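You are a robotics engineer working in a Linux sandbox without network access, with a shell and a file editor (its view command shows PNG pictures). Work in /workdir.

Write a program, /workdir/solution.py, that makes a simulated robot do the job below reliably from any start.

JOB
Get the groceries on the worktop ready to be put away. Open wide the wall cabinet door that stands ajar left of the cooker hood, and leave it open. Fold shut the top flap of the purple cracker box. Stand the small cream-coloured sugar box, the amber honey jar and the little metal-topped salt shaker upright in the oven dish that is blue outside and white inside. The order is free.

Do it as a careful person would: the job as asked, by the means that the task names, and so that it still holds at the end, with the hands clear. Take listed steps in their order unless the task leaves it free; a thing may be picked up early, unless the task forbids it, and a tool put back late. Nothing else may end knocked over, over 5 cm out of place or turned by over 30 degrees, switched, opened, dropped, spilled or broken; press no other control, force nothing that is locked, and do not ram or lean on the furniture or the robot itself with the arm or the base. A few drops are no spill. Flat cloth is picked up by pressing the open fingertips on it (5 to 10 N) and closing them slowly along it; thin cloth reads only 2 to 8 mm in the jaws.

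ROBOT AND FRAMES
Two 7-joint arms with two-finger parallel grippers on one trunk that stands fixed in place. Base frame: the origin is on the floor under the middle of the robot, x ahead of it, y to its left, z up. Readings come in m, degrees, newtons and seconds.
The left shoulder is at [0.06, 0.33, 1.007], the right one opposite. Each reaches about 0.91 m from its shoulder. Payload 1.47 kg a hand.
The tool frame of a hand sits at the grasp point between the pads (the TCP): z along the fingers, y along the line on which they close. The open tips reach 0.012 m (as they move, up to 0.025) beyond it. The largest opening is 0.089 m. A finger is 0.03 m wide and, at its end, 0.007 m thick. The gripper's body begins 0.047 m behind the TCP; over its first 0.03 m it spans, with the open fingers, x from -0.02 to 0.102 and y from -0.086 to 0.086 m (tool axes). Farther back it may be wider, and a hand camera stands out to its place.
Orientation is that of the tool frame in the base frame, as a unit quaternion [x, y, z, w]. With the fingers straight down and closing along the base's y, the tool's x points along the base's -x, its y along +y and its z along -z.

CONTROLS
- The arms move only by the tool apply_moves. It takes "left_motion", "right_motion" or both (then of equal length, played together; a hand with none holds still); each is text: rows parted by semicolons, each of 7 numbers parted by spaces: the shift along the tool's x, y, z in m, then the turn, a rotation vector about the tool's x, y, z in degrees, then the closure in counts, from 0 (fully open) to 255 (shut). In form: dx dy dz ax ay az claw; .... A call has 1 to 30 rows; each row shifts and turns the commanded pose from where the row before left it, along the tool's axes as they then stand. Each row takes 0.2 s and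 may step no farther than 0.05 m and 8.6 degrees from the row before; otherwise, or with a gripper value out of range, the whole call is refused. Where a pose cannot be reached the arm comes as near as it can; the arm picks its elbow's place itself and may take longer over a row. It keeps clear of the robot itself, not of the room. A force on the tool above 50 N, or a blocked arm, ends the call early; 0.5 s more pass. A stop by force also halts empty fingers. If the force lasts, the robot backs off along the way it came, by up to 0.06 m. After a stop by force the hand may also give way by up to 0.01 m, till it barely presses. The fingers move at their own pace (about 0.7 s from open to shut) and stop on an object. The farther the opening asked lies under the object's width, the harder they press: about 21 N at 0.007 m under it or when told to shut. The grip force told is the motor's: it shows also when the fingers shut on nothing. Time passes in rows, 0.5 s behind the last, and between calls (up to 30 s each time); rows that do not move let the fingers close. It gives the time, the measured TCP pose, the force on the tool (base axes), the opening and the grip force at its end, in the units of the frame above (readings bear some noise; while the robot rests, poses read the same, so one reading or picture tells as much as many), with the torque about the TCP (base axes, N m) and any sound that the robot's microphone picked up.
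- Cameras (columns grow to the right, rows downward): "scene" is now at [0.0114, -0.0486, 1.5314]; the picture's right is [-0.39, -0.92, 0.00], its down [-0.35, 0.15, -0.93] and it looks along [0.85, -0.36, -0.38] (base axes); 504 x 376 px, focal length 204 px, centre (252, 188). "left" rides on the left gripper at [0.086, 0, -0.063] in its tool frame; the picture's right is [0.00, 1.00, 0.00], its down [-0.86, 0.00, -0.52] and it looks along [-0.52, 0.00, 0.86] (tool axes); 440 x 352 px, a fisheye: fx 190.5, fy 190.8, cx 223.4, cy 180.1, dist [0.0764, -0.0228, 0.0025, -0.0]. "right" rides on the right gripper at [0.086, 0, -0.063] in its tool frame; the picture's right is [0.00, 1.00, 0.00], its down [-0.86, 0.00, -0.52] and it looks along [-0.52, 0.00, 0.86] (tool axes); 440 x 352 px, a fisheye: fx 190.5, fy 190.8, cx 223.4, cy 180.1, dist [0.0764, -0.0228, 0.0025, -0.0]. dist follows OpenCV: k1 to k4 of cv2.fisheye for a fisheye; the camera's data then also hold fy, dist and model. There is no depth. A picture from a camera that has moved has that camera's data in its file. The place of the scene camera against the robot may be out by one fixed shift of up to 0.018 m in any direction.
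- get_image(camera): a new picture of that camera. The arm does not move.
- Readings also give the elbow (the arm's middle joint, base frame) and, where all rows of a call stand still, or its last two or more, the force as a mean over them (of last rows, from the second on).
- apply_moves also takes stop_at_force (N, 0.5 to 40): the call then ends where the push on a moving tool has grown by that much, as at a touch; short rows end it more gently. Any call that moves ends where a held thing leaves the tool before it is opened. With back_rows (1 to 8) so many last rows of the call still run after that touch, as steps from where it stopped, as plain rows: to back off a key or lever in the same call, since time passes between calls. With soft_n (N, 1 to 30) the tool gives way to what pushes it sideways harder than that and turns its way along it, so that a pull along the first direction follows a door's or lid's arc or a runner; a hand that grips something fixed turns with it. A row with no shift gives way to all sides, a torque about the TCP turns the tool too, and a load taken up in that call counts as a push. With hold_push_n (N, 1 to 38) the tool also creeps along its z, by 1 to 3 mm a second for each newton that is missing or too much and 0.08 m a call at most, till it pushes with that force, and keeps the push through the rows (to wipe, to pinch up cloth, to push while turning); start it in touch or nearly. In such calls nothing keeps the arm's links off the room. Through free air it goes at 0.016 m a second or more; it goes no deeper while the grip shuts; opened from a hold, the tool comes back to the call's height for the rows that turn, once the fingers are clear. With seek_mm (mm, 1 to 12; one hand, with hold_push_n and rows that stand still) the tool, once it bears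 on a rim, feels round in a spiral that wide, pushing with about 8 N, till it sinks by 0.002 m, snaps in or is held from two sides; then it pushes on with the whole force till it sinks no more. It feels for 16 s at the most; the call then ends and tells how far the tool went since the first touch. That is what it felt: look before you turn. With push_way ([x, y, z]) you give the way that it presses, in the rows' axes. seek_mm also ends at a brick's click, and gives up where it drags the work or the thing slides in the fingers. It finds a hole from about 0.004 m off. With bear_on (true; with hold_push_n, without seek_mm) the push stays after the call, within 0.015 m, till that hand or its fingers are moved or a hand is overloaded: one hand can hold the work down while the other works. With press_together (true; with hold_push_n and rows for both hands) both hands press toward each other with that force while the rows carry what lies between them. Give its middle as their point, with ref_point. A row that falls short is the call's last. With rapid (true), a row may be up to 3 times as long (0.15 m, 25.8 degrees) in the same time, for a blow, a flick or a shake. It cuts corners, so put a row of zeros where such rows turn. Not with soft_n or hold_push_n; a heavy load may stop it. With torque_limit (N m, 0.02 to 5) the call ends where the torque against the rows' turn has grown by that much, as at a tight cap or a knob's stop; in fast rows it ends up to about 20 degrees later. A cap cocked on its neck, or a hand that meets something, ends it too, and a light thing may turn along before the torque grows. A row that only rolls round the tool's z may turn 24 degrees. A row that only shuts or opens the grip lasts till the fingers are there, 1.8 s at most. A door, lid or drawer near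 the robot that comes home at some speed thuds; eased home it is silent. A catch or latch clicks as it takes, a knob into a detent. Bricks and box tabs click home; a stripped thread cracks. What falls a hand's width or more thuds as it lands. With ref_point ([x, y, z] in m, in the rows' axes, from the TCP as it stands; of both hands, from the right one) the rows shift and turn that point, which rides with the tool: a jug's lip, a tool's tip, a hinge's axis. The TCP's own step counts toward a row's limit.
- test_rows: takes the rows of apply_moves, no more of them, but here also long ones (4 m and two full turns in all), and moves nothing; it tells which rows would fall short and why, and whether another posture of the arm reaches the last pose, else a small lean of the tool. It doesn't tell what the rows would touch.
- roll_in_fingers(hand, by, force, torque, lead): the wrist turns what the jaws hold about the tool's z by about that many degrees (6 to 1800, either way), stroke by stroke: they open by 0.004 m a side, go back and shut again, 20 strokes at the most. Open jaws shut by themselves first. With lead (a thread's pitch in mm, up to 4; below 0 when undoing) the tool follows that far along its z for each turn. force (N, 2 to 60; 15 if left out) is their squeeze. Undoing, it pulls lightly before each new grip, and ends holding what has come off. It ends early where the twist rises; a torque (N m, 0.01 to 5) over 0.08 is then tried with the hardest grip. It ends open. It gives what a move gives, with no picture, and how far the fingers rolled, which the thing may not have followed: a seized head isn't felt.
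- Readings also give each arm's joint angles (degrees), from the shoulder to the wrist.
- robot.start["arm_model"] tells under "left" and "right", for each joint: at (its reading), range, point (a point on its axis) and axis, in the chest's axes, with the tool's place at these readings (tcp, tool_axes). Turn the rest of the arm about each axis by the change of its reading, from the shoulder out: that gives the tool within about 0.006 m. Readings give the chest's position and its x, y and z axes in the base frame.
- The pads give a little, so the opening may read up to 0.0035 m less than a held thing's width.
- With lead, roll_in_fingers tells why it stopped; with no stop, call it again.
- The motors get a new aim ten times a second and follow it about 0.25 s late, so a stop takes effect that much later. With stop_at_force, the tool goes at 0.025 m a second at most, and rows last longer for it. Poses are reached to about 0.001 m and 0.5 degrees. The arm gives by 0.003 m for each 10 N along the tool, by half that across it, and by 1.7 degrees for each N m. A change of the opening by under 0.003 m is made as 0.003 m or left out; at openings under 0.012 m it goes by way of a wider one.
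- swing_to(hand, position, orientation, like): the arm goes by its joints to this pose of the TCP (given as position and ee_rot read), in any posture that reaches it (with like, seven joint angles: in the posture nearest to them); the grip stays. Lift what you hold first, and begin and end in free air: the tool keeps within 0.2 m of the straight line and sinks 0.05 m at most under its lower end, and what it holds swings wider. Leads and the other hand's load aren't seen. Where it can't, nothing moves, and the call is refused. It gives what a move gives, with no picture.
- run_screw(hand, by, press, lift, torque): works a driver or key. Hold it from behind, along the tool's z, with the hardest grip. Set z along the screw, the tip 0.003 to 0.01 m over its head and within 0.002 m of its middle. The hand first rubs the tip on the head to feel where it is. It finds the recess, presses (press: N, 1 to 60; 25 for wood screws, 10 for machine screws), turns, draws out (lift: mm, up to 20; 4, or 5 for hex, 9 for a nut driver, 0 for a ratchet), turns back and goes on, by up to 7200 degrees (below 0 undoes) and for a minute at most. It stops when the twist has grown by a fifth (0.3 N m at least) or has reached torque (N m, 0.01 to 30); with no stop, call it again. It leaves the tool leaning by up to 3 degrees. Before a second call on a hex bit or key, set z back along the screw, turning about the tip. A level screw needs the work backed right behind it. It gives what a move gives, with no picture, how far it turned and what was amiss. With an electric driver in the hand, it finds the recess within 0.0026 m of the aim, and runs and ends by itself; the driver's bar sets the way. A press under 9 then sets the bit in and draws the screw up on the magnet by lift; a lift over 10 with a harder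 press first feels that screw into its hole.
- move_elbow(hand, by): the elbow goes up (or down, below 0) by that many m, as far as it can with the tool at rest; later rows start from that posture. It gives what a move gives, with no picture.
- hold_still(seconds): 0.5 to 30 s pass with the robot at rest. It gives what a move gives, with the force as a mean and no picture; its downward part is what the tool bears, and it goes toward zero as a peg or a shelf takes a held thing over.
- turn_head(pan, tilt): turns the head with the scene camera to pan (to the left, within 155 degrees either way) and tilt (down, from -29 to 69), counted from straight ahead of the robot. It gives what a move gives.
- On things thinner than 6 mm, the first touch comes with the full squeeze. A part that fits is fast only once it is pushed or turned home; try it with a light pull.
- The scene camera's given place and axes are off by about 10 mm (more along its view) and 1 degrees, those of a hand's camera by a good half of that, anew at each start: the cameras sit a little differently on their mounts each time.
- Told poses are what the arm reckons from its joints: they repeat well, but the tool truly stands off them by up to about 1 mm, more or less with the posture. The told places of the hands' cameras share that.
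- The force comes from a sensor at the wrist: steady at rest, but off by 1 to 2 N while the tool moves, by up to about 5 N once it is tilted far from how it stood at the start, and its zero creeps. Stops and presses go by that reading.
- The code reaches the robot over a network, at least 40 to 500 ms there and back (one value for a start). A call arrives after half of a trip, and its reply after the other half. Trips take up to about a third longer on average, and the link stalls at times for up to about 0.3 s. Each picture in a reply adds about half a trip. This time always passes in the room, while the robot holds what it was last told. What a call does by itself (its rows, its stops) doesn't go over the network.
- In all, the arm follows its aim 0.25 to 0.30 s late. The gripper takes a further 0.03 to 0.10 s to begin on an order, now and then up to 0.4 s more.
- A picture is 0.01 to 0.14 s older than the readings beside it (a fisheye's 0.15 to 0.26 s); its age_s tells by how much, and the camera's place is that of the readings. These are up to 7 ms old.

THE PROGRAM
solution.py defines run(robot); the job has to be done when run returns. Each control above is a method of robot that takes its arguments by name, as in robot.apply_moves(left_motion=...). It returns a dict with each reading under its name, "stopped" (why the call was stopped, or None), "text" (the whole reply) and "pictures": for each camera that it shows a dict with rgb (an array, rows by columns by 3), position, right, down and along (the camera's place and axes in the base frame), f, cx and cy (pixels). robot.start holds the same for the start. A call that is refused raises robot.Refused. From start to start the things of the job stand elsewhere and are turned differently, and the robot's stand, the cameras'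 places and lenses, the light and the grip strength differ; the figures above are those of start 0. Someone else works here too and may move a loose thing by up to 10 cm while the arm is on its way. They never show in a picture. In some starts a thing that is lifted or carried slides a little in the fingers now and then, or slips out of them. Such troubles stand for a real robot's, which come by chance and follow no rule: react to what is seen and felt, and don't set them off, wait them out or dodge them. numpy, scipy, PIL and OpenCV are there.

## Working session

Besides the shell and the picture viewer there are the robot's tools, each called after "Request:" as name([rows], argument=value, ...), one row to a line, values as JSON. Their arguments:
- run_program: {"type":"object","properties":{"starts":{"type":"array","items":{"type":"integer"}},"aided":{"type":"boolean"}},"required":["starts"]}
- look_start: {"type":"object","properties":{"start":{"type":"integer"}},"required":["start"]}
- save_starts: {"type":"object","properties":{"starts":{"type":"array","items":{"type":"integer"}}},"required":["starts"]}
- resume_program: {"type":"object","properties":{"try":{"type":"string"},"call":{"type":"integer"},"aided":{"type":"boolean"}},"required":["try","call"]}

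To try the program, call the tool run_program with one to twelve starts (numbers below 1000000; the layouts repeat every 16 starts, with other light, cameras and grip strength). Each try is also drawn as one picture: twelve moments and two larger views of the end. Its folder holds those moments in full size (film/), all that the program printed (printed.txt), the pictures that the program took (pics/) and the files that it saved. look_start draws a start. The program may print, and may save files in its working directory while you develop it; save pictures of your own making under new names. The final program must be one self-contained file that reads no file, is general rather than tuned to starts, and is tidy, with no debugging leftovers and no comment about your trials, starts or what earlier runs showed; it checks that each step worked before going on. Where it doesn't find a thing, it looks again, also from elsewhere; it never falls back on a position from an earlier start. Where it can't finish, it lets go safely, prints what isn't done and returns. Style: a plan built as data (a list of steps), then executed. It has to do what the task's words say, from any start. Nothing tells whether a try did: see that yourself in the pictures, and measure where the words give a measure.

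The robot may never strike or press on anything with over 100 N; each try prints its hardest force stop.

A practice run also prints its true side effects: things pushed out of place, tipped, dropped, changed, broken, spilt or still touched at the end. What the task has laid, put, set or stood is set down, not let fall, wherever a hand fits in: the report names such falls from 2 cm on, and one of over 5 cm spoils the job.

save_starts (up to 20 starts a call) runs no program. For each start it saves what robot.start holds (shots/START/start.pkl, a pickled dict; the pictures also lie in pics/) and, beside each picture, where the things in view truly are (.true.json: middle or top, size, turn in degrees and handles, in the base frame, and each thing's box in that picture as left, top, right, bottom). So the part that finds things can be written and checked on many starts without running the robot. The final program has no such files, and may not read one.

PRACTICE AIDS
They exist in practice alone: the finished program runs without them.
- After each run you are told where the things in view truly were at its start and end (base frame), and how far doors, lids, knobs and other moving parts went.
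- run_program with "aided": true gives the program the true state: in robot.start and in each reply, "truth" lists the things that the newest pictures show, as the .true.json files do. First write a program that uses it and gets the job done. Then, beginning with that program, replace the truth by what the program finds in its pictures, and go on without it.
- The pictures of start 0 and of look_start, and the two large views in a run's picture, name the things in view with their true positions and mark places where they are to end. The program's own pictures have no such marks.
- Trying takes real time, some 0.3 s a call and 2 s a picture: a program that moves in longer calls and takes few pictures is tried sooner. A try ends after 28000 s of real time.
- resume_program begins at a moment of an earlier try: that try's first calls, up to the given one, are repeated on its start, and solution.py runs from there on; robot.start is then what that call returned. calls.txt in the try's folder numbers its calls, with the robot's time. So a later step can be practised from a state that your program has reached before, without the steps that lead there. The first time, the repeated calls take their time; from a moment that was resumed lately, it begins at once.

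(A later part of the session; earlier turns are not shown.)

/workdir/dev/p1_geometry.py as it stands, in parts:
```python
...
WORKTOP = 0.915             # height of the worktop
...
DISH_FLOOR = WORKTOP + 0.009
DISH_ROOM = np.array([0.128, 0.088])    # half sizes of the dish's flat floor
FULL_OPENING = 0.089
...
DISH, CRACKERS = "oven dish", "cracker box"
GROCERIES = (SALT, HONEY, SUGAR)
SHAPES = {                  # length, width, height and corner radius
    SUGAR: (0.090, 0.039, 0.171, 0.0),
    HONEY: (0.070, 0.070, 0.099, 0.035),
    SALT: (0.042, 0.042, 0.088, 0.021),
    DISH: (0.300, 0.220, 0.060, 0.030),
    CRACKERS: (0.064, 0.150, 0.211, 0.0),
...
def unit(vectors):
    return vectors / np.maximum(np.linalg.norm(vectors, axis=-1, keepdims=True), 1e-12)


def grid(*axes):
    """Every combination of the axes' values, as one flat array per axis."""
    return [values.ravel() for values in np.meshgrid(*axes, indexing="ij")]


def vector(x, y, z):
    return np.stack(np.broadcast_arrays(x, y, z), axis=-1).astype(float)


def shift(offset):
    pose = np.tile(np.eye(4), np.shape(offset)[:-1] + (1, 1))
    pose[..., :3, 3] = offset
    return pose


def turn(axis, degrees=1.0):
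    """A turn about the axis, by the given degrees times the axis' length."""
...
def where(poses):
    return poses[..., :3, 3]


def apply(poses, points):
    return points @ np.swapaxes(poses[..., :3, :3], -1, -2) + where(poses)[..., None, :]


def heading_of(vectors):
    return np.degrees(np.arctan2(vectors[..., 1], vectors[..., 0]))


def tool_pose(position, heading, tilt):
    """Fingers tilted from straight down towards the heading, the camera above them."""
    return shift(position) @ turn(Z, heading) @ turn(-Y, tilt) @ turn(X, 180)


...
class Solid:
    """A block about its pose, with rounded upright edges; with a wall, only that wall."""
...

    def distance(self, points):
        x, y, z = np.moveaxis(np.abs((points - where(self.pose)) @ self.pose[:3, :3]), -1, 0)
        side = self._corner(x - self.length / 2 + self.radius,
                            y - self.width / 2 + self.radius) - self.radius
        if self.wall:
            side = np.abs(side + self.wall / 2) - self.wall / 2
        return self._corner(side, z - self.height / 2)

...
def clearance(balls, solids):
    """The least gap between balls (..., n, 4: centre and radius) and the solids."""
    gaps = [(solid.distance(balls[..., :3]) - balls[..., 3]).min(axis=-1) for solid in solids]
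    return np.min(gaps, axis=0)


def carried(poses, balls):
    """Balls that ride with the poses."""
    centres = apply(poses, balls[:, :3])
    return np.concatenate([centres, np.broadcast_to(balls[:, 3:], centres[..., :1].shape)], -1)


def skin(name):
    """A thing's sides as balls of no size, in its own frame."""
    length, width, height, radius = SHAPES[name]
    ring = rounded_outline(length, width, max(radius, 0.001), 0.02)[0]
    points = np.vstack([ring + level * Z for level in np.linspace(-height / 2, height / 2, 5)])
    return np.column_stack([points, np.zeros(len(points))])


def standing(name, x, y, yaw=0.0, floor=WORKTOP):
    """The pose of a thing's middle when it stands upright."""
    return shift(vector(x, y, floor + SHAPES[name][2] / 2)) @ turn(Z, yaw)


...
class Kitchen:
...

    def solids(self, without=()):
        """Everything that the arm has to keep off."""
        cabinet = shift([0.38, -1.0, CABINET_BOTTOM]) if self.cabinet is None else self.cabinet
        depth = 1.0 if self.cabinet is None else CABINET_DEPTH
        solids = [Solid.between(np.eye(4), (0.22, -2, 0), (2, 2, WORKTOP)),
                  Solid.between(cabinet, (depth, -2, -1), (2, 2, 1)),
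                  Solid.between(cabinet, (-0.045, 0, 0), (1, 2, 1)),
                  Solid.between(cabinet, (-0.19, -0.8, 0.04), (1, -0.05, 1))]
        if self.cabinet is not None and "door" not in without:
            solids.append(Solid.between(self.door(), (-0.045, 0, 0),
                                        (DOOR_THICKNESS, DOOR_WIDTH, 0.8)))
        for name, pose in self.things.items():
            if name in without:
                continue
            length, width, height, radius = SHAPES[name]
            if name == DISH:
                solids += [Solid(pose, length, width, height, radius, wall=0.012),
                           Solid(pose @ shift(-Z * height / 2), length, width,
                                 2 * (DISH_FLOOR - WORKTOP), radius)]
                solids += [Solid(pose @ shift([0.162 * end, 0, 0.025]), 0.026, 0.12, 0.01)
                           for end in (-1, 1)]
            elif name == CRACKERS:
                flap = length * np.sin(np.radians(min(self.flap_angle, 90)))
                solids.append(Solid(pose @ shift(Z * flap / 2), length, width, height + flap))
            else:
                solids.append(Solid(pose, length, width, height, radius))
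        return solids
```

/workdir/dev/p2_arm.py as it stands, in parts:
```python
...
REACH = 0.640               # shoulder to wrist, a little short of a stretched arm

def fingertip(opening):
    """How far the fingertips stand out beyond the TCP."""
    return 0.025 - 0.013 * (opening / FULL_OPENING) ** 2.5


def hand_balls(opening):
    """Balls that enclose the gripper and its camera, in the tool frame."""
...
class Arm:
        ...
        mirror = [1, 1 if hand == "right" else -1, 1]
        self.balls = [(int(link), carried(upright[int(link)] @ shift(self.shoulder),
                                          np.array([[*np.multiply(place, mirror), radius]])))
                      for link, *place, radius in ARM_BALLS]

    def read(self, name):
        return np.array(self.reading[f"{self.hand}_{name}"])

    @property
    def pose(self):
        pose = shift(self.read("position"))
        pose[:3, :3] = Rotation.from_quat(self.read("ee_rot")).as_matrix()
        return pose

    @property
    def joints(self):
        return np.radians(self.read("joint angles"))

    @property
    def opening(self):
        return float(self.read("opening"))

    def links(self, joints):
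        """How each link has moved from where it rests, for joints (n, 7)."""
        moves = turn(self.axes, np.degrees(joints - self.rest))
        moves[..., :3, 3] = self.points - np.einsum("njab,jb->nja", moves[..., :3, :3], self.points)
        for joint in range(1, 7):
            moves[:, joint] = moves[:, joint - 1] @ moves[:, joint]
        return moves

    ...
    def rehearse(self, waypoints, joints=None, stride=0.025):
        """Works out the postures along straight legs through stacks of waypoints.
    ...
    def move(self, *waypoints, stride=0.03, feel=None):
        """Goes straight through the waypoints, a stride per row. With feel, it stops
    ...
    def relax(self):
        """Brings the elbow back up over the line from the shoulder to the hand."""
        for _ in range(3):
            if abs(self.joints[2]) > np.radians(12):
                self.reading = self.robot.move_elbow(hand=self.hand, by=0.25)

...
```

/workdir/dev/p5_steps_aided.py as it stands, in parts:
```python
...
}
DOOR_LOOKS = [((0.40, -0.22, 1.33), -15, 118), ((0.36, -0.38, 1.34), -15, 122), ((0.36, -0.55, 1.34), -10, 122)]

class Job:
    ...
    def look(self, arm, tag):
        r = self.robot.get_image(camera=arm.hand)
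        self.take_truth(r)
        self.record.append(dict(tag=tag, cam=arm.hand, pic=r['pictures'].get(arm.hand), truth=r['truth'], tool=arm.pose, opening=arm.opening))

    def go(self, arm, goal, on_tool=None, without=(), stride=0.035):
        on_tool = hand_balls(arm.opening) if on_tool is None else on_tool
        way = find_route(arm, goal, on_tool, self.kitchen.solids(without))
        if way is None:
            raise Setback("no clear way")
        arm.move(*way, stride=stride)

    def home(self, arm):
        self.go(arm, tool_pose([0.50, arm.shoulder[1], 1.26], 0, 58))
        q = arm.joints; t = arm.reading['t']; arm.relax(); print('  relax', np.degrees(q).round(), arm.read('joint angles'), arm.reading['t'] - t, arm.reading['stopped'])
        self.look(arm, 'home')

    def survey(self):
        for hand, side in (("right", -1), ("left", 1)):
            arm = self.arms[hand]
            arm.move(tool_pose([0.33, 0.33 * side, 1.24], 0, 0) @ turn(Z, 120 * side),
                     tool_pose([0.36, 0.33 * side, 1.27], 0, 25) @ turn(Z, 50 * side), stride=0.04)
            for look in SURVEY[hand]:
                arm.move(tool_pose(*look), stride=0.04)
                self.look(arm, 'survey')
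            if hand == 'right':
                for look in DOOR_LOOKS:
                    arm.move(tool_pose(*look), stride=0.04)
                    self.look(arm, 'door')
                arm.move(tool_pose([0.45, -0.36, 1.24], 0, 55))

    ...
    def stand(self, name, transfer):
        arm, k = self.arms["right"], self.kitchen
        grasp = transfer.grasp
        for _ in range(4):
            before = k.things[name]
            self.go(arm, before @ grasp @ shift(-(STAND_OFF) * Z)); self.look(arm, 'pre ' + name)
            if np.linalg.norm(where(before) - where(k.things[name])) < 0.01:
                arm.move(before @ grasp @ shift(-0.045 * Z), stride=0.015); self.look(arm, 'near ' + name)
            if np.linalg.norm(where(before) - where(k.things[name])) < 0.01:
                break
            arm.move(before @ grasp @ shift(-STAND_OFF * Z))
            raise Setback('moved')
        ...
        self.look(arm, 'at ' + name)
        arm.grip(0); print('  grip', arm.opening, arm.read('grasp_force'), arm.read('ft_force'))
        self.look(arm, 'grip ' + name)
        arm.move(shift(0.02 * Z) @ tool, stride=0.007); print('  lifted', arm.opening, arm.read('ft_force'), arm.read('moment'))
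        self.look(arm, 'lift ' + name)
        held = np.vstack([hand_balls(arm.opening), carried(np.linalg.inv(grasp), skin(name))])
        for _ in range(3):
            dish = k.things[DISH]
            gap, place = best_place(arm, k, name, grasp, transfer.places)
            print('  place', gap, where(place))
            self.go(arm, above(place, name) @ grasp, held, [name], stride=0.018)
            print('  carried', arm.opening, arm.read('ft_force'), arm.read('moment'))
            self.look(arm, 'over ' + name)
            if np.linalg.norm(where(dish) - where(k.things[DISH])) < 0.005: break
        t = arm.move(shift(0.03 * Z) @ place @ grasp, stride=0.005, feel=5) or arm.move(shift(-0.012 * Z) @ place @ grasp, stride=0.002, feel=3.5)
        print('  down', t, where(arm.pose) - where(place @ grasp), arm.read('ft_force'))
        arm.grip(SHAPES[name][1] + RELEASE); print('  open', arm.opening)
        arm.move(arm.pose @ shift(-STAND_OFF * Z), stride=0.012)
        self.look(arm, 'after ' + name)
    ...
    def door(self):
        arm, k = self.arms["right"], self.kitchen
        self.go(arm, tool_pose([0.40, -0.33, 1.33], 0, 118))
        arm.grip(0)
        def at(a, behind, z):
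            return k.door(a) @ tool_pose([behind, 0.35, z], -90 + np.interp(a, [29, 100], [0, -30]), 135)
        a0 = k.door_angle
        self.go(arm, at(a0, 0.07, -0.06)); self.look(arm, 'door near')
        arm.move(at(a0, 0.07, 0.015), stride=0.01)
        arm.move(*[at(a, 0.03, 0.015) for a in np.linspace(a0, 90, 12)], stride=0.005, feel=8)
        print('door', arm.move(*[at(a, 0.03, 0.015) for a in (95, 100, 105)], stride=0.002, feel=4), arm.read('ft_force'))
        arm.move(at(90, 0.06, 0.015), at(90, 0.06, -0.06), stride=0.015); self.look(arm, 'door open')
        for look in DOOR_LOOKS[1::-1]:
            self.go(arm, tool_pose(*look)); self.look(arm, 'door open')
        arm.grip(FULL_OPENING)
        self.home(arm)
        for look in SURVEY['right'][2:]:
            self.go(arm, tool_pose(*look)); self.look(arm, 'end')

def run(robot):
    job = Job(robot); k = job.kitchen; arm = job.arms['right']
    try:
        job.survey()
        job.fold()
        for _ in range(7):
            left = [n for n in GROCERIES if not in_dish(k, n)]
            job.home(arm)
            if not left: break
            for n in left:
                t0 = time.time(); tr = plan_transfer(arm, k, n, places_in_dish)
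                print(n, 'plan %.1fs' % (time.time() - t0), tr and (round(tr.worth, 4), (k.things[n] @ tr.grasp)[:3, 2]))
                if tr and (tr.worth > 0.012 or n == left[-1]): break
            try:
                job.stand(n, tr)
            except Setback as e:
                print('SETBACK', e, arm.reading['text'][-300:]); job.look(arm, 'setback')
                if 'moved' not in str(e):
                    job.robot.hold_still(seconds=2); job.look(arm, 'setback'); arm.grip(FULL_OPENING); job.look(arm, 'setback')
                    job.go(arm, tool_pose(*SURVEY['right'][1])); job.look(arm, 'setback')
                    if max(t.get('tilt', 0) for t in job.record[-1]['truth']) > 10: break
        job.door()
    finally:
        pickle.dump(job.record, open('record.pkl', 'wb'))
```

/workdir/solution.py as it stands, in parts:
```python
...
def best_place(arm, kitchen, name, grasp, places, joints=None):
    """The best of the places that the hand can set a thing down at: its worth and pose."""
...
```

```bash
cd /workdir; cat > dev/p3_planning.py <<'EOF'


# -------------------------------------------------------------------- planning

LEAST_GAP, EASY_GAP = 0.005, 0.035
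STAND_OFF = 0.09            # from where a grasp is looked at and approached
RELEASE = 0.018             # how much wider than a thing the fingers open to let it go
OVER_RIM = 0.080            # height above the worktop at which a thing enters the dish
HOPELESS = 100.0            # the cost of what cannot be done


def risk(gaps):
    """The cost of passing something that closely."""
    return np.where(gaps > LEAST_GAP, np.exp(-np.abs(gaps) / 0.007), HOPELESS)


def strain(joints):
    """The cost of postures with a twisted upper arm, forearm or wrist."""
    return 0.02 * ((np.degrees(joints[..., [2, 4, 6]]) / [70, 70, 120]) ** 4).sum(axis=-1)


def find_route(arm, goal, on_tool, solids, start=None, joints=None):
    """The shortest way to the goal that keeps well clear of the solids, or None."""
    start = arm.pose if start is None else start
    joints = arm.joints if joints is None else joints

    def detours(pose):
        inward = unit((arm.shoulder - where(pose)) * [1, 1, 0])
        return shift(np.array([0 * Z, 0.04 * Z, 0.09 * Z, 0.15 * Z, -0.09 * pose[:3, 2],
                               0.08 * Z + 0.12 * inward, 0.19 * Z + 0.08 * inward,
                               -0.07 * Z + 0.06 * inward])) @ pose

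    first, last = detours(start), detours(goal)
    least = min(LEAST_GAP, arm.gaps(joints[None], on_tool, solids)[0] - 0.001)
    for i, j in grid([0], [0]), grid(range(len(first)), range(len(last))):
        ways = np.stack(np.broadcast_arrays(start, first[i], last[j], goal))
        postures, able = arm.rehearse(ways[1:], joints)
        gaps = arm.gaps(postures, on_tool, solids)
        tools = where(arm.links(postures.reshape(-1, 7))[:, 6] @ arm.tool)
        strides = np.linalg.norm(np.diff(tools.reshape(*gaps.shape, 3), axis=0), axis=-1)
        crowding = np.maximum(1 - gaps[1:] / EASY_GAP, 0) ** 2
        extra = 40 * (strides * crowding).sum(axis=0) + strain(postures[-1])
        cost = np.where(able & (gaps.min(axis=0) >= least), strides.sum(axis=0) + extra, np.inf)
        best = np.argmin(cost)
        if np.isfinite(cost[best]) and (len(i) > 1 or extra[best] < 0.02):
            way = ways[:, best]
            return [pose for pose, before in zip(way[1:], way) if not np.allclose(pose, before)]
    return None


def grasps(name):
    """The tool poses, in a thing's own frame, that hold it well, and their tilts."""
    length, _, height, radius = SHAPES[name]
    if radius:
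        heading, tilt = grid(np.arange(0, 360, 15), (20, 35, 45, 55, 65))
        top, short = 0.85 * radius, 0.004
    else:
        heading, tilt = grid((0, 180), (-15, 0, 10, 20, 30, 40, 50, 60, 70))
        top, short = length / 2, 0.012 * np.clip(tilt / 30, -1, 1)
    sin, cos = np.abs(np.sin(np.radians(tilt))), np.cos(np.radians(tilt))
    depth = np.minimum((0.042 - (top - np.abs(short)) * sin) / cos, 0.036)
    return turn(Z, heading) @ tool_pose(vector(-short, 0, height / 2 - depth), 0, tilt), tilt


def in_dish(kitchen, name):
    """Whether the thing stands upright on the dish's floor."""
    pose = np.linalg.inv(kitchen.things[DISH]) @ kitchen.things[name]
    return pose[2, 2] > 0.98 and bool(np.all(np.abs(where(pose)[:2]) < DISH_ROOM))


def above(place, name):
    """From where a thing is lowered to its place."""
    return shift(Z * (WORKTOP + OVER_RIM + SHAPES[name][2] / 2 - place[..., 2, 3:])) @ place


@dataclass
class Pickups:
    """The grasps by which a thing can be taken where it is."""
    holds: np.ndarray
    tilts: np.ndarray
    costs: np.ndarray
    hindrance: dict         # the further cost while another thing still stands in its place

    def best(self, tilt, others):
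        """The cost and the grasp that is best at that tilt, with those others still there."""
        costs = self.costs + sum(self.hindrance[other] for other in others)
        pick = np.argmin(np.where(self.tilts == tilt, costs, np.inf))
        return costs[pick], self.holds[pick]


def pickups(arm, kitchen, name, others):
    holds, tilts = grasps(name)
    tools = kitchen.things[name] @ holds
    hand = hand_balls(FULL_OPENING)
    there, able = arm.rehearse([tools @ shift(-STAND_OFF * Z)], stride=0.05)
    onward, able_onward = arm.rehearse([tools, shift(0.04 * Z) @ tools], there[-1], stride=0.045)
    postures = np.vstack([there[-1:], onward])
    worktop, *fixed = kitchen.solids(without=[name, *others])
    costs = (risk(arm.gaps(postures, hand, fixed).min(axis=0))
             + risk(arm.gaps(postures, hand, [worktop]).min(axis=0) + 0.003) / 4
             + risk(arm.spare_reach(tools) + 0.012) + strain(onward[-1])
             + HOPELESS * ~(able & able_onward & (np.abs(tools[:, 2, 1]) < 0.14)))
    hindrance = {other: risk(arm.gaps(postures, hand, [kitchen.solid(other)]).min(axis=0))
                 for other in others}
    return Pickups(holds, tilts, costs, hindrance)


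@dataclass
class Setdowns:
    """The poses in which a thing can be set down, each with the tool's pose and tilt."""
    poses: np.ndarray
    tools: np.ndarray
    tilts: np.ndarray
    costs: np.ndarray


def setdowns(arm, kitchen, name, others, taking, spots, floor):
    """For each of the spots, the best few ways to set the thing down there."""
    tilts, kinds = np.unique(taking.tilts, return_index=True)
    spot, kind, aside = grid(range(len(spots)), range(len(kinds)), np.arange(-60, 61, 15))
    holds = taking.holds[kinds][kind]
    yaw = heading_of(spots[spot] - arm.shoulder) + aside - heading_of(np.cross(Z, holds[:, :3, 1]))
    poses = standing(name, spots[spot, 0], spots[spot, 1], yaw, floor)
    tools, hovers = poses @ holds, above(poses, name) @ holds
    hand = hand_balls(SHAPES[name][1] + RELEASE)
    solids = kitchen.solids(without=[name, *others])
    body = carried(shift(Z * 0.02) @ poses, skin(name))
    beside = [solid for solid in solids if solid.top > DISH_FLOOR + 0.01]
    costs = (risk(clearance(carried(tools, hand), solids))
             + risk(clearance(body, beside) - 0.004) + risk(arm.spare_reach(hovers) + 0.012)
             + 0.02 * (aside / 45) ** 2 + 0.02 * ((tilts[kind] - 35) / 25) ** 2)
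    promise = costs + np.array([taking.best(tilt, [])[0] for tilt in tilts])[kind]
    ranks = np.argsort(promise.reshape(len(spots), -1), axis=1).argsort(axis=1).ravel()
    some = np.argsort(ranks + 10 * np.minimum(promise, 5))[:150]
    there, able = arm.rehearse([hovers[some]], stride=0.05)
    down, able_down = arm.rehearse([tools[some], tools[some] @ shift(-STAND_OFF * Z)], there[-1])
    costs = (costs[some] + strain(there[-1]) + HOPELESS * ~(able & able_down)
             + risk(arm.gaps(np.vstack([there[-1:], down]), hand, solids).min(axis=0)))
    return Setdowns(poses[some], tools[some], tilts[kind][some], costs)


def spots_in_dish(kitchen):
    return apply(kitchen.things[DISH],
                 vector(*grid(np.linspace(-0.096, 0.096, 13), np.linspace(-0.06, 0.06, 9)), 0))


@dataclass
class Transfer:
    """Which thing is taken by which grasp, and where it is set down."""
    name: str
    grasp: np.ndarray
    place: np.ndarray
    cost: float


def plan_transfers(arm, kitchen, names, spots, floor, held=None):
    """The order, grasps and places that leave the widest gaps all round. If a grasp is
    held, it is that of the first of the names, which then comes first."""
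    taking, setting = {}, {}
    for name in names:
        others = [other for other in names if other != name]
        if held is not None and name == names[0]:
            taking[name] = Pickups(held[None], np.array([35]), np.zeros(1), dict.fromkeys(others, 0))
        else:
            taking[name] = pickups(arm, kitchen, name, others)
        setting[name] = setdowns(arm, kitchen, name, others, taking[name], spots, floor)

    def crowding(earlier, later):
        balls = np.hstack([carried(setting[later].poses, skin(later)),
                           carried(setting[later].tools, hand_balls(SHAPES[later][1] + RELEASE))])
        return np.array([risk(clearance(balls, [Solid(pose, *SHAPES[earlier])]) - 0.002)
                         for pose in setting[earlier].poses], np.float32)

    def alone(name, waiting):
        ways = setting[name]
        picks = {tilt: taking[name].best(tilt, waiting)[0] for tilt in set(ways.tilts)}
        hand = carried(ways.tools, hand_balls(SHAPES[name][1] + RELEASE))
        return (ways.costs + [picks[tilt] for tilt in ways.tilts]
                + sum(risk(clearance(hand, [kitchen.solid(other)])) for other in waiting))

    orders = [order for order in itertools.permutations(names) if held is None or order[0] == names[0]]
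    pairs = {pair: crowding(*pair)
             for pair in {pair for order in orders for pair in itertools.combinations(order, 2)}}
    plans = []
    for order in orders:
        axes = set(range(len(order)))
        costs = [alone(name, order[i + 1:]) for i, name in enumerate(order)]
        total = np.float32(0)
        for i, name in enumerate(order):
            cost = np.expand_dims(costs[i].astype(np.float32), tuple(axes - {i}))
            for j in range(i):
                cost = cost + np.expand_dims(pairs[order[j], name], tuple(axes - {i, j}))
            total = total + np.minimum(cost, HOPELESS) * np.float32(0.8 ** i)
        picks = np.unravel_index(np.argmin(total), total.shape)
        plans.append((total[picks], [
            Transfer(name, taking[name].best(setting[name].tilts[pick], order[i + 1:])[1],
                     setting[name].poses[pick], costs[i][pick])
            for i, (name, pick) in enumerate(zip(order, picks))]))
    return min(plans, key=lambda plan: plan[0])[1]
EOF
python3 - <<'EOF'
p='/workdir/dev/p1_geometry.py'; s=open(p).read()
s=s.replace('''    def distance(self, points):
        x, y, z''','''    @property
    def top(self):
        return self.pose[2, 3] + np.abs(self.pose[2, :3]) @ [self.length, self.width, self.height] / 2

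    def distance(self, points):
        x, y, z''')
s=s.replace('''    def solids(self, without=()):''','''    def solid(self, name):
        return Solid(self.things[name], *SHAPES[name])

    def solids(self, without=()):''')
s=s.replace("solids.append(Solid(pose, length, width, height, radius))","solids.append(self.solid(name))")
open(p,'w').write(s)
p='/workdir/dev/p2_arm.py'; s=open(p).read()
s=s.replace('''    def links(self, joints):''','''    def spare_reach(self, tools):
        """How much farther the arm could stretch with its tool in these poses."""
        x, y, z = np.moveaxis(apply(np.linalg.inv(tools), self.shoulder[None])[..., 0, :], -1, 0)
        return REACH - np.hypot(np.hypot(x, y) - WRIST[0], z - WRIST[1])

    def links(self, joints):''')
s=s.replace("\n\n\ndef fingertip","\nWRIST = (0.076, -0.247)     # the wrist's centre, beside and along the tool's axis\n\n\ndef fingertip")
open(p,'w').write(s)

p='/workdir/dev/p5_steps_aided.py'; s=open(p).read()
s=s.replace('''        on_tool = hand_balls(arm.opening) if on_tool is None else on_tool
        way =''','''        on_tool = hand_balls(arm.opening) if on_tool is None else on_tool
        if (goal[2, 2] > 0) != (arm.pose[2, 2] > 0):
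            rests = [tool_pose([0.48, arm.shoulder[1], 1.26], 0, 58), tool_pose([0.42, arm.shoulder[1], 1.34], 0, 112)]
            self.go(arm, rests[int(arm.pose[2, 2] > 0)]); arm.relax()
            arm.move(rests[int(goal[2, 2] > 0)], stride=stride)
        way =''')
s=s.replace('''                    arm.move(tool_pose(*look), stride=0.04)
                    self.look(arm, 'door')
                arm.move(tool_pose([0.45, -0.36, 1.24], 0, 55))''','''                    self.go(arm, tool_pose(*look), stride=0.04)
                    self.look(arm, 'door')
                self.home(arm)''')
s=s.replace("((0.40, -0.22, 1.33), -15, 118), ((0.36, -0.38, 1.34), -15, 122), ((0.36, -0.55, 1.34), -10, 122)","((0.42, -0.22, 1.34), -15, 118), ((0.38, -0.38, 1.35), -15, 122), ((0.38, -0.55, 1.35), -10, 122)")
s=s.replace('''            gap, place = best_place(arm, k, name, grasp, transfer.places)
            print('  place', gap, where(place))
''','''            if np.linalg.norm(where(dish) - where(planned)) > 0.005:
                rest = [n for n in GROCERIES if n != name and not in_dish(k, n)]
                transfer = plan_transfers(arm, k, [name] + rest, spots_in_dish(k), DISH_FLOOR, grasp)[0]; planned = dish
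            place = transfer.place
''')
s=s.replace("        grasp = transfer.grasp\n","        grasp = transfer.grasp; planned = k.things[DISH]\n")
a=s.index("            for n in left:\n"); b=s.index("            try:\n                job.stand")
s=s[:a]+'''            t0 = time.time(); plan = plan_transfers(arm, k, left, spots_in_dish(k), DISH_FLOOR)
            for tr in plan:
                tool = k.things[tr.name] @ tr.grasp; put = tr.place @ tr.grasp
                print('PLAN %.1fs %s cost %.3f tilt %.0f heading %.0f -> %.0f at' % (time.time() - t0, tr.name, tr.cost, np.degrees(np.arccos(-tool[2, 2])), heading_of(np.cross(Z, tool[:3, 1])), heading_of(np.cross(Z, put[:3, 1]))), where(np.linalg.inv(k.things[DISH]) @ tr.place)[:2])
            tr = plan[0]; n = tr.name
'''+s[b:]
s=s.replace("        self.go(arm, tool_pose([0.40, -0.33, 1.33], 0, 118))\n","        self.go(arm, tool_pose([0.42, -0.33, 1.34], 0, 118))\n")
open(p,'w').write(s)
EOF
cat dev/p1_geometry.py dev/p2_arm.py dev/p3_planning.py dev/p5_steps_aided.py > solution.py; python3 dev/fake.py 0 7 11 1 12 14 2>&1 | grep -v -e grip -e lifted -e carried -e ' open' -e down -e 'truth moved' -e 'flap touch' | cut -c1-200
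```

```text
===== 0
  relax [ 18. -43. -13. 133. -22.  32.  16.] [  7.4067 -41.6726  -5.4198 133.3837  -9.434   30.3471   6.8769] 1.5 None
  relax [  7. -42.  -5. 133.  -9.  30.   7.] [  7.4067 -41.6726  -5.4198 133.3837  -9.434   30.3471   6.8769] 0.0 None
PLAN 3.0s salt shaker cost 0.044 tilt 35 heading -32 -> -144 at [0.064 0.03 ]
PLAN 3.0s honey jar cost 0.006 tilt 35 heading 5 -> 128 at [-0.048  0.   ]
PLAN 3.0s sugar box cost 0.086 tilt 40 heading 44 -> 1 at [ 0.064 -0.045]
SETBACK no clear way 
  relax [  8. -42.  -6. 133. -10.  30.   8.] [  8.2113 -41.7181  -6.0016 133.3496 -10.4466  30.4388   7.6133] 0.0 None
PLAN 2.9s salt shaker cost 0.042 tilt 35 heading -32 -> -144 at [0.064 0.03 ]
PLAN 2.9s honey jar cost 0.006 tilt 35 heading 5 -> 128 at [-0.048  0.   ]
PLAN 2.9s sugar box cost 0.085 tilt 40 heading 44 -> 1 at [ 0.064 -0.045]
SETBACK no clear way 
  relax [  9. -42.  -7. 133. -12.  31.   9.] [  9.2154 -41.7842  -6.7261 133.308  -11.7059  30.5632   8.5271] 0.0 None
PLAN 2.6s salt shaker cost 0.042 tilt 35 heading -17 -> -129 at [0.064 0.03 ]
PLAN 2.6s honey jar cost 0.006 tilt 35 heading 5 -> 128 at [-0.048  0.   ]
PLAN 2.6s sugar box cost 0.084 tilt 40 heading 44 -> 1 at [ 0.064 -0.045]
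SETBACK no clear way 
  relax [ 13. -42.  -9. 133. -16.  31.  12.] [ 12.6831 -42.0618  -9.199  133.1184 -16.0021  31.1035  11.6356] 0.0 None
PLAN 2.5s salt shaker cost 0.042 tilt 35 heading -17 -> -129 at [0.064 0.03 ]
PLAN 2.5s honey jar cost 0.006 tilt 35 heading 5 -> 128 at [-0.048  0.   ]
PLAN 2.5s sugar box cost 0.079 tilt 40 heading 44 -> 1 at [ 0.064 -0.045]
SETBACK no clear way 
  relax [ 17. -43. -12. 133. -21.  32.  16.] [  6.625  -41.6342  -4.8531 133.4129  -8.4467  30.269    6.1579] 1.5 None
PLAN 2.4s salt shaker cost 0.042 tilt 35 heading -17 -> -129 at [0.064 0.03 ]
PLAN 2.4s honey jar cost 0.006 tilt 35 heading 5 -> 128 at [-0.048  0.   ]
PLAN 2.4s sugar box cost 0.088 tilt 50 heading 44 -> 1 at [ 0.064 -0.045]
SETBACK no clear way 
  relax [  9. -42.  -7. 133. -12.  31.   8.] [  9.1225 -41.7773  -6.6603 133.3133 -11.5896  30.5493   8.4419] 0.0 None
PLAN 2.5s salt shaker cost 0.042 tilt 35 heading -17 -> -129 at [0.064 0.03 ]
PLAN 2.5s honey jar cost 0.006 tilt 35 heading 5 -> 128 at [-0.048  0.   ]
PLAN 2.5s sugar box cost 0.084 tilt 40 heading 44 -> 1 at [ 0.064 -0.045]
SETBACK no clear way 
  relax [ 12. -42.  -9. 133. -16.  31.  11.] [ 12.3862 -42.0352  -8.9895 133.1385 -15.6383  31.0496  11.3729] 0.0 None
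PLAN 2.6s honey jar cost 0.012 tilt 35 heading 5 -> 124 at [0.064 0.   ]
PLAN 2.6s salt shaker cost 0.043 tilt 35 heading -17 -> -125 at [-0.048  0.03 ]
PLAN 2.6s sugar box cost 0.076 tilt 40 heading 44 -> -11 at [-0.048 -0.045]
SETBACK no clear way 
door False [0 0 0]
  relax [ 33. -46. -22. 131. -39.  38.  28.] [  6.5373 -41.6287  -4.7872 133.4151  -8.3369  30.2603   6.0803] 1.5 None
===== 7
  relax [ 18. -43. -13. 133. -22.  32.  16.] [  7.4067 -41.6726  -5.4198 133.3837  -9.434   30.3471   6.8769] 1.5 None
  relax [  7. -42.  -5. 133.  -9.  30.   7.] [  7.4067 -41.6726  -5.4198 133.3837  -9.434   30.3471   6.8769] 0.0 None
PLAN 2.8s salt shaker cost 0.119 tilt 55 heading -29 -> -161 at [0.064 0.03 ]
PLAN 2.8s honey jar cost 0.007 tilt 35 heading 17 -> 142 at [-0.048  0.   ]
PLAN 2.8s sugar box cost 0.045 tilt 40 heading -22 -> -1 at [ 0.064 -0.045]
SETBACK no clear way 
  relax [ 12. -42.  -9. 133. -15.  31.  11.] [ 12.1493 -42.0131  -8.823  133.1503 -15.3454  31.0097  11.1599] 0.0 None
PLAN 2.7s salt shaker cost 0.094 tilt 55 heading -29 -> -161 at [0.064 0.03 ]
PLAN 2.7s honey jar cost 0.007 tilt 35 heading 17 -> 142 at [-0.048  0.   ]
PLAN 2.7s sugar box cost 0.043 tilt 40 heading -22 -> -1 at [ 0.064 -0.045]
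SETBACK no clear way 
  relax [ 14. -42. -10. 133. -18.  31.  13.] [ 14.2159 -42.2144 -10.2741 133.0193 -17.8736  31.3956  12.9855] 0.0 None
PLAN 2.8s salt shaker cost 0.094 tilt 55 heading -29 -> -161 at [0.064 0.03 ]
PLAN 2.8s honey jar cost 0.007 tilt 35 heading 17 -> 142 at [-0.048  0.   ]
PLAN 2.8s sugar box cost 0.042 tilt 40 heading -22 -> -1 at [ 0.064 -0.045]
SETBACK no clear way 
  relax [ 16. -42. -12. 133. -20.  32.  15.] [ 16.3323 -42.4536 -11.7373 132.8666 -20.4252  31.8515  14.821 ] 0.0 None
PLAN 3.2s salt shaker cost 0.190 tilt 55 heading -14 -> -146 at [0.064 0.03 ]
PLAN 3.2s honey jar cost 0.007 tilt 35 heading 2 -> 127 at [-0.048  0.   ]
PLAN 3.2s sugar box cost 0.041 tilt 40 heading -22 -> -1 at [ 0.064 -0.045]
SETBACK no clear way 
  relax [ 21. -43. -15. 133. -25.  33.  18.] [  6.493  -41.6272  -4.7552 133.4148  -8.2803  30.2585   6.0386] 1.5 None
PLAN 2.6s salt shaker cost 0.081 tilt 55 heading -14 -> -146 at [0.064 0.03 ]
PLAN 2.6s honey jar cost 0.007 tilt 35 heading 17 -> 142 at [-0.048  0.   ]
PLAN 2.6s sugar box cost 0.045 tilt 40 heading -22 -> -1 at [ 0.064 -0.045]
SETBACK no clear way 
  relax [  7. -42.  -5. 133.  -9.  30.   7.] [  7.1398 -41.6586  -5.2244 133.395   -9.0988  30.3182   6.6352] 0.0 None
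PLAN 2.6s salt shaker cost 0.072 tilt 55 heading -14 -> -146 at [0.064 0.03 ]
PLAN 2.6s honey jar cost 0.007 tilt 35 heading 17 -> 142 at [-0.048  0.   ]
PLAN 2.6s sugar box cost 0.045 tilt 40 heading -22 -> -1 at [ 0.064 -0.045]
SETBACK no clear way 
  relax [  8. -42.  -6. 133. -10.  30.   7.] [  7.936  -41.7034  -5.8045 133.3633 -10.0999  30.4059   7.3594] 0.0 None
PLAN 2.6s salt shaker cost 0.081 tilt 55 heading -14 -> -146 at [0.064 0.03 ]
PLAN 2.6s honey jar cost 0.007 tilt 35 heading 17 -> 142 at [-0.048  0.   ]
PLAN 2.6s sugar box cost 0.044 tilt 40 heading -22 -> -1 at [ 0.064 -0.045]
SETBACK no clear way 
FAILED no clear way
===== 11
  relax [ 18. -43. -13. 133. -22.  32.  16.] [  7.4067 -41.6726  -5.4198 133.3837  -9.434   30.3471   6.8769] 1.5 None
  relax [  7. -42.  -5. 133.  -9.  30.   7.] [  7.4067 -41.6726  -5.4198 133.3837  -9.434   30.3471   6.8769] 0.0 None
PLAN 2.6s honey jar cost 0.082 tilt 55 heading -9 -> -33 at [-0.016  0.015]
PLAN 2.6s salt shaker cost 0.090 tilt 35 heading -71 -> -108 at [0.08  0.015]
PLAN 2.6s sugar box cost 0.156 tilt 40 heading -56 -> -148 at [ 0.064 -0.06 ]
SETBACK no clear way 
  relax [  9. -42.  -6. 133. -11.  30.   8.] [  8.7011 -41.7501  -6.3556 133.3322 -11.0622  30.496    8.0602] 0.0 None
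PLAN 2.6s honey jar cost 0.080 tilt 55 heading 21 -> -3 at [-0.016  0.015]
PLAN 2.6s salt shaker cost 0.088 tilt 35 heading -71 -> -108 at [0.08  0.015]
PLAN 2.6s sugar box cost 0.156 tilt 40 heading -56 -> -148 at [ 0.064 -0.06 ]
SETBACK no clear way 
  relax [  7. -42.  -5. 133.  -9.  30.   7.] [  7.3718 -41.6705  -5.3927 133.3837  -9.3907  30.3446   6.8472] 0.0 None
PLAN 2.7s honey jar cost 0.080 tilt 55 heading 21 -> -3 at [-0.016  0.015]
PLAN 2.7s salt shaker cost 0.090 tilt 35 heading -71 -> -108 at [0.08  0.015]
PLAN 2.7s sugar box cost 0.156 tilt 40 heading -56 -> -148 at [ 0.064 -0.06 ]
SETBACK no clear way 
  relax [  7. -42.  -5. 133.  -9.  30.   6.] [  6.7668 -41.6404  -4.9545 133.4068  -8.6267  30.2832   6.2906] 0.0 None
PLAN 2.7s honey jar cost 0.080 tilt 55 heading 21 -> -3 at [-0.016  0.015]
PLAN 2.7s salt shaker cost 0.091 tilt 35 heading -71 -> -108 at [0.08  0.015]
PLAN 2.7s sugar box cost 0.157 tilt 40 heading -56 -> -148 at [ 0.064 -0.06 ]
SETBACK no clear way 
  relax [  6. -42.  -5. 133.  -8.  30.   6.] [  6.2233 -41.6132  -4.5584 133.4238  -7.9393  30.2323   5.7911] 0.0 None
PLAN 2.7s honey jar cost 0.080 tilt 55 heading 21 -> -3 at [-0.016  0.015]
PLAN 2.7s salt shaker cost 0.092 tilt 35 heading -71 -> -108 at [0.08  0.015]
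PLAN 2.7s sugar box cost 0.157 tilt 40 heading -56 -> -148 at [ 0.064 -0.06 ]
SETBACK no clear way 
  relax [  6. -42.  -4. 133.  -7.  30.   5.] [  5.6856 -41.5901  -4.1679 133.4393  -7.2569  30.1874   5.2929] 0.0 None
PLAN 2.7s honey jar cost 0.080 tilt 55 heading 21 -> -3 at [-0.016  0.015]
PLAN 2.7s salt shaker cost 0.092 tilt 35 heading -71 -> -108 at [0.08  0.015]
PLAN 2.7s sugar box cost 0.157 tilt 40 heading -56 -> -148 at [ 0.064 -0.06 ]
SETBACK no clear way 
  relax [  5. -42.  -4. 133.  -7.  30.   5.] [  5.1755 -41.569   -3.7932 133.4545  -6.611   30.1461   4.8253] 0.0 None
PLAN 2.6s honey jar cost 0.080 tilt 55 heading 21 -> -3 at [-0.016  0.015]
PLAN 2.6s salt shaker cost 0.093 tilt 35 heading -71 -> -108 at [0.08  0.015]
PLAN 2.6s sugar box cost 0.158 tilt 40 heading -56 -> -148 at [ 0.064 -0.06 ]
SETBACK no clear way 
FAILED no clear way
===== 1
  relax [ 18. -43. -13. 133. -22.  32.  16.] [  7.4067 -41.6726  -5.4198 133.3837  -9.434   30.3471   6.8769] 1.5 None
  relax [  7. -42.  -5. 133.  -9.  30.   7.] [  7.4067 -41.6726  -5.4198 133.3837  -9.434   30.3471   6.8769] 0.0 None
PLAN 2.8s honey jar cost 0.013 tilt 35 heading -9 -> 168 at [-0.064  0.   ]
PLAN 2.8s salt shaker cost 0.045 tilt 20 heading -44 -> 162 at [ 0.064 -0.03 ]
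PLAN 2.8s sugar box cost 0.033 tilt 30 heading 23 -> -11 at [0.048 0.045]
SETBACK no clear way 
  relax [  7. -42.  -5. 133.  -9.  30.   7.] [  7.2384 -41.6641  -5.2984 133.3915  -9.2219  30.3284   6.7222] 0.0 None
PLAN 2.3s honey jar cost 0.013 tilt 35 heading -9 -> 168 at [-0.064  0.   ]
PLAN 2.3s salt shaker cost 0.045 tilt 20 heading -44 -> 162 at [ 0.064 -0.03 ]
PLAN 2.3s sugar box cost 0.033 tilt 30 heading 23 -> -11 at [0.048 0.045]
SETBACK no clear way 
  relax [  7. -42.  -5. 133.  -9.  30.   7.] [  7.1652 -41.6609  -5.2456 133.3919  -9.1287  30.3237   6.6538] 0.0 None
PLAN 2.7s honey jar cost 0.013 tilt 35 heading -9 -> 168 at [-0.064  0.   ]
PLAN 2.7s salt shaker cost 0.045 tilt 20 heading -44 -> 162 at [ 0.064 -0.03 ]
PLAN 2.7s sugar box cost 0.033 tilt 30 heading 23 -> -11 at [0.048 0.045]
SETBACK no clear way 
  relax [  7. -42.  -5. 133.  -9.  30.   7.] [  7.1324 -41.6586  -5.2216 133.3947  -9.0878  30.3182   6.6245] 0.0 None
PLAN 2.8s honey jar cost 0.013 tilt 35 heading -9 -> 168 at [-0.064  0.   ]
PLAN 2.8s salt shaker cost 0.045 tilt 20 heading -44 -> 162 at [ 0.064 -0.03 ]
PLAN 2.8s sugar box cost 0.033 tilt 30 heading 23 -> -11 at [0.048 0.045]
SETBACK no clear way 
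  relax [  7. -42.  -5. 133.  -9.  30.   7.] [  7.1354 -41.6593  -5.2225 133.3936  -9.0919  30.3201   6.6285] 0.0 None
PLAN 2.8s honey jar cost 0.013 tilt 35 heading -9 -> 168 at [-0.064  0.   ]
PLAN 2.8s salt shaker cost 0.045 tilt 20 heading -44 -> 162 at [ 0.064 -0.03 ]
PLAN 2.8s sugar box cost 0.033 tilt 30 heading 23 -> -11 at [0.048 0.045]
SETBACK no clear way 
  relax [  7. -42.  -5. 133.  -9.  30.   7.] [  7.1244 -41.6582  -5.2149 133.394   -9.0781  30.3184   6.6182] 0.0 None
PLAN 2.7s honey jar cost 0.013 tilt 35 heading -9 -> 168 at [-0.064  0.   ]
PLAN 2.7s salt shaker cost 0.045 tilt 20 heading -44 -> 162 at [ 0.064 -0.03 ]
PLAN 2.7s sugar box cost 0.033 tilt 30 heading 23 -> -11 at [0.048 0.045]
SETBACK no clear way 
  relax [  7. -42.  -5. 133.  -9.  30.   7.] [  7.1175 -41.6571  -5.2105 133.3948  -9.0691  30.3164   6.6112] 0.0 None
PLAN 2.4s honey jar cost 0.013 tilt 35 heading -9 -> 168 at [-0.064  0.   ]
PLAN 2.4s salt shaker cost 0.045 tilt 20 heading -44 -> 162 at [ 0.064 -0.03 ]
PLAN 2.4s sugar box cost 0.033 tilt 30 heading 23 -> -11 at [0.048 0.045]
SETBACK no clear way 
FAILED no clear way
===== 12
  relax [ 18. -43. -13. 133. -22.  32.  16.] [  7.4067 -41.6726  -5.4198 133.3837  -9.434   30.3471   6.8769] 1.5 None
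  relax [  7. -42.  -5. 133.  -9.  30.   7.] [  7.4067 -41.6726  -5.4198 133.3837  -9.434   30.3471   6.8769] 0.0 None
PLAN 2.1s honey jar cost 0.008 tilt 35 heading -3 -> 168 at [-0.048  0.   ]
PLAN 2.1s salt shaker cost 0.047 tilt 20 heading -24 -> -127 at [ 0.064 -0.03 ]
PLAN 2.1s sugar box cost 0.032 tilt 30 heading -48 -> 1 at [0.064 0.045]
SETBACK no clear way 
  relax [  8. -42.  -6. 133. -10.  30.   7.] [  7.7996 -41.6957  -5.7039 133.3692  -9.9294  30.3904   7.2375] 0.0 None
PLAN 1.8s honey jar cost 0.008 tilt 35 heading -3 -> 168 at [-0.048  0.   ]
PLAN 1.8s salt shaker cost 0.047 tilt 20 heading -24 -> -127 at [ 0.064 -0.03 ]
PLAN 1.8s sugar box cost 0.032 tilt 30 heading -48 -> 1 at [0.064 0.045]
SETBACK no clear way 
  relax [  8. -42.  -6. 133. -10.  30.   8.] [  8.2451 -41.7229  -6.0256 133.352  -10.4903  30.4418   7.6455] 0.0 None
PLAN 1.9s honey jar cost 0.008 tilt 35 heading -3 -> 168 at [-0.048  0.   ]
PLAN 1.9s salt shaker cost 0.047 tilt 20 heading -24 -> -127 at [ 0.064 -0.03 ]
PLAN 1.9s sugar box cost 0.032 tilt 30 heading -48 -> 1 at [0.064 0.045]
SETBACK no clear way 
  relax [  9. -42.  -6. 133. -11.  31.   8.] [  8.7358 -41.7521  -6.3819 133.3291 -11.1046  30.5016   8.0895] 0.0 None
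PLAN 1.7s honey jar cost 0.008 tilt 35 heading -3 -> 168 at [-0.048  0.   ]
PLAN 1.7s salt shaker cost 0.047 tilt 20 heading -24 -> -127 at [ 0.064 -0.03 ]
PLAN 1.7s sugar box cost 0.032 tilt 30 heading -48 -> 1 at [0.064 0.045]
SETBACK no clear way 
  relax [  9. -42.  -7. 133. -12.  31.   9.] [  9.269  -41.7867  -6.7654 133.3047 -11.7724  30.5698   8.5747] 0.0 None
PLAN 2.2s honey jar cost 0.008 tilt 35 heading -3 -> 168 at [-0.048  0.   ]
PLAN 2.2s salt shaker cost 0.047 tilt 20 heading -24 -> -127 at [ 0.064 -0.03 ]
PLAN 2.2s sugar box cost 0.032 tilt 30 heading -48 -> 1 at [0.064 0.045]
SETBACK no clear way 
  relax [ 10. -42.  -7. 133. -12.  31.   9.] [  9.8381 -41.8275  -7.1743 133.279  -12.4833  30.6467   9.0902] 0.0 None
PLAN 2.2s honey jar cost 0.008 tilt 35 heading -3 -> 168 at [-0.048  0.   ]
PLAN 2.2s salt shaker cost 0.047 tilt 20 heading -24 -> -127 at [ 0.064 -0.03 ]
PLAN 2.2s sugar box cost 0.032 tilt 30 heading -48 -> 1 at [0.064 0.045]
SETBACK no clear way 
  relax [ 10. -42.  -8. 133. -13.  31.  10.] [ 10.4377 -41.8722  -7.6033 133.2469 -13.2294  30.7353   9.631 ] 0.0 None
PLAN 2.3s honey jar cost 0.008 tilt 35 heading -3 -> 168 at [-0.048  0.   ]
PLAN 2.3s salt shaker cost 0.047 tilt 20 heading -24 -> -127 at [ 0.064 -0.03 ]
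PLAN 2.3s sugar box cost 0.032 tilt 30 heading -48 -> 1 at [0.064 0.045]
SETBACK no clear way 
FAILED no clear way
===== 14
  relax [ 18. -43. -13. 133. -22.  32.  16.] [  7.4067 -41.6726  -5.4198 133.3837  -9.434   30.3471   6.8769] 1.5 None
  relax [  7. -42.  -5. 133.  -9.  30.   7.] [  7.4067 -41.6726  -5.4198 133.3837  -9.434   30.3471   6.8769] 0.0 None
PLAN 2.6s honey jar cost 0.012 tilt 35 heading -27 -> 45 at [-0.064 -0.   ]
PLAN 2.6s salt shaker cost 0.087 tilt 35 heading -61 -> 7 at [ 0.048 -0.03 ]
PLAN 2.6s sugar box cost 0.032 tilt 30 heading -22 -> 165 at [0.048 0.045]
  relax [  6. -42.  -4. 133.  -7.  30.   5.] [  5.8599 -41.5985  -4.2918 133.4378  -7.4805  30.1996   5.4593] 0.0 None
PLAN 1.8s salt shaker cost 0.109 tilt 20 heading -46 -> 21 at [ 0.032 -0.03 ]
PLAN 1.8s sugar box cost 0.032 tilt 30 heading -22 -> 165 at [0.048 0.045]
  relax [-14. -42.  10. 133.  18.  31. -13.] [-14.011  -42.1957  10.1532 133.0282  17.6093  31.3602 -12.7711] 0.0 None
PLAN 1.1s sugar box cost 0.048 tilt 30 heading -22 -> 165 at [0.048 0.045]
SETBACK no clear way 
  relax [-13. -42.  10. 133.  17.  31. -12.] [-13.4225 -42.1378   9.7435 133.0697  16.8918  31.2446 -12.2515] 0.0 None
PLAN 1.2s sugar box cost 0.047 tilt 30 heading -22 -> 165 at [0.048 0.045]
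SETBACK no clear way 
  relax [-13. -42.   9. 133.  16.  31. -12.] [-12.8234 -42.0786   9.3225 133.1054  16.1577  31.1343 -11.7213] 0.0 None
PLAN 0.9s sugar box cost 0.047 tilt 30 heading -22 -> 165 at [0.048 0.045]
SETBACK no clear way 
  relax [-12. -42.   9. 133.  15.  31. -11.] [-12.2075 -42.0222   8.8866 133.1444  15.4024  31.0244 -11.1771] 0.0 None
PLAN 0.8s sugar box cost 0.046 tilt 30 heading -22 -> 165 at [0.048 0.045]
SETBACK no clear way 
  relax [-11. -42.   8. 133.  14.  31. -10.] [-10.9666 -41.9143   8.0072 133.2141  13.8688  30.8188 -10.0663] 0.0 None
PLAN 1.2s sugar box cost 0.044 tilt 30 heading -22 -> 165 at [0.048 0.045]
SETBACK no clear way 
   FAKE: falls short [  71.  -58. -105.   32. -108.  -53.   80.] [  76.  -57. -119.   25.  -99.  -57.   84.] [ 0.2139 -0.8929  1.482 ] [ 0.6683 -0.2309  0.7071]
FAILED the right arm fell short of its goal
```

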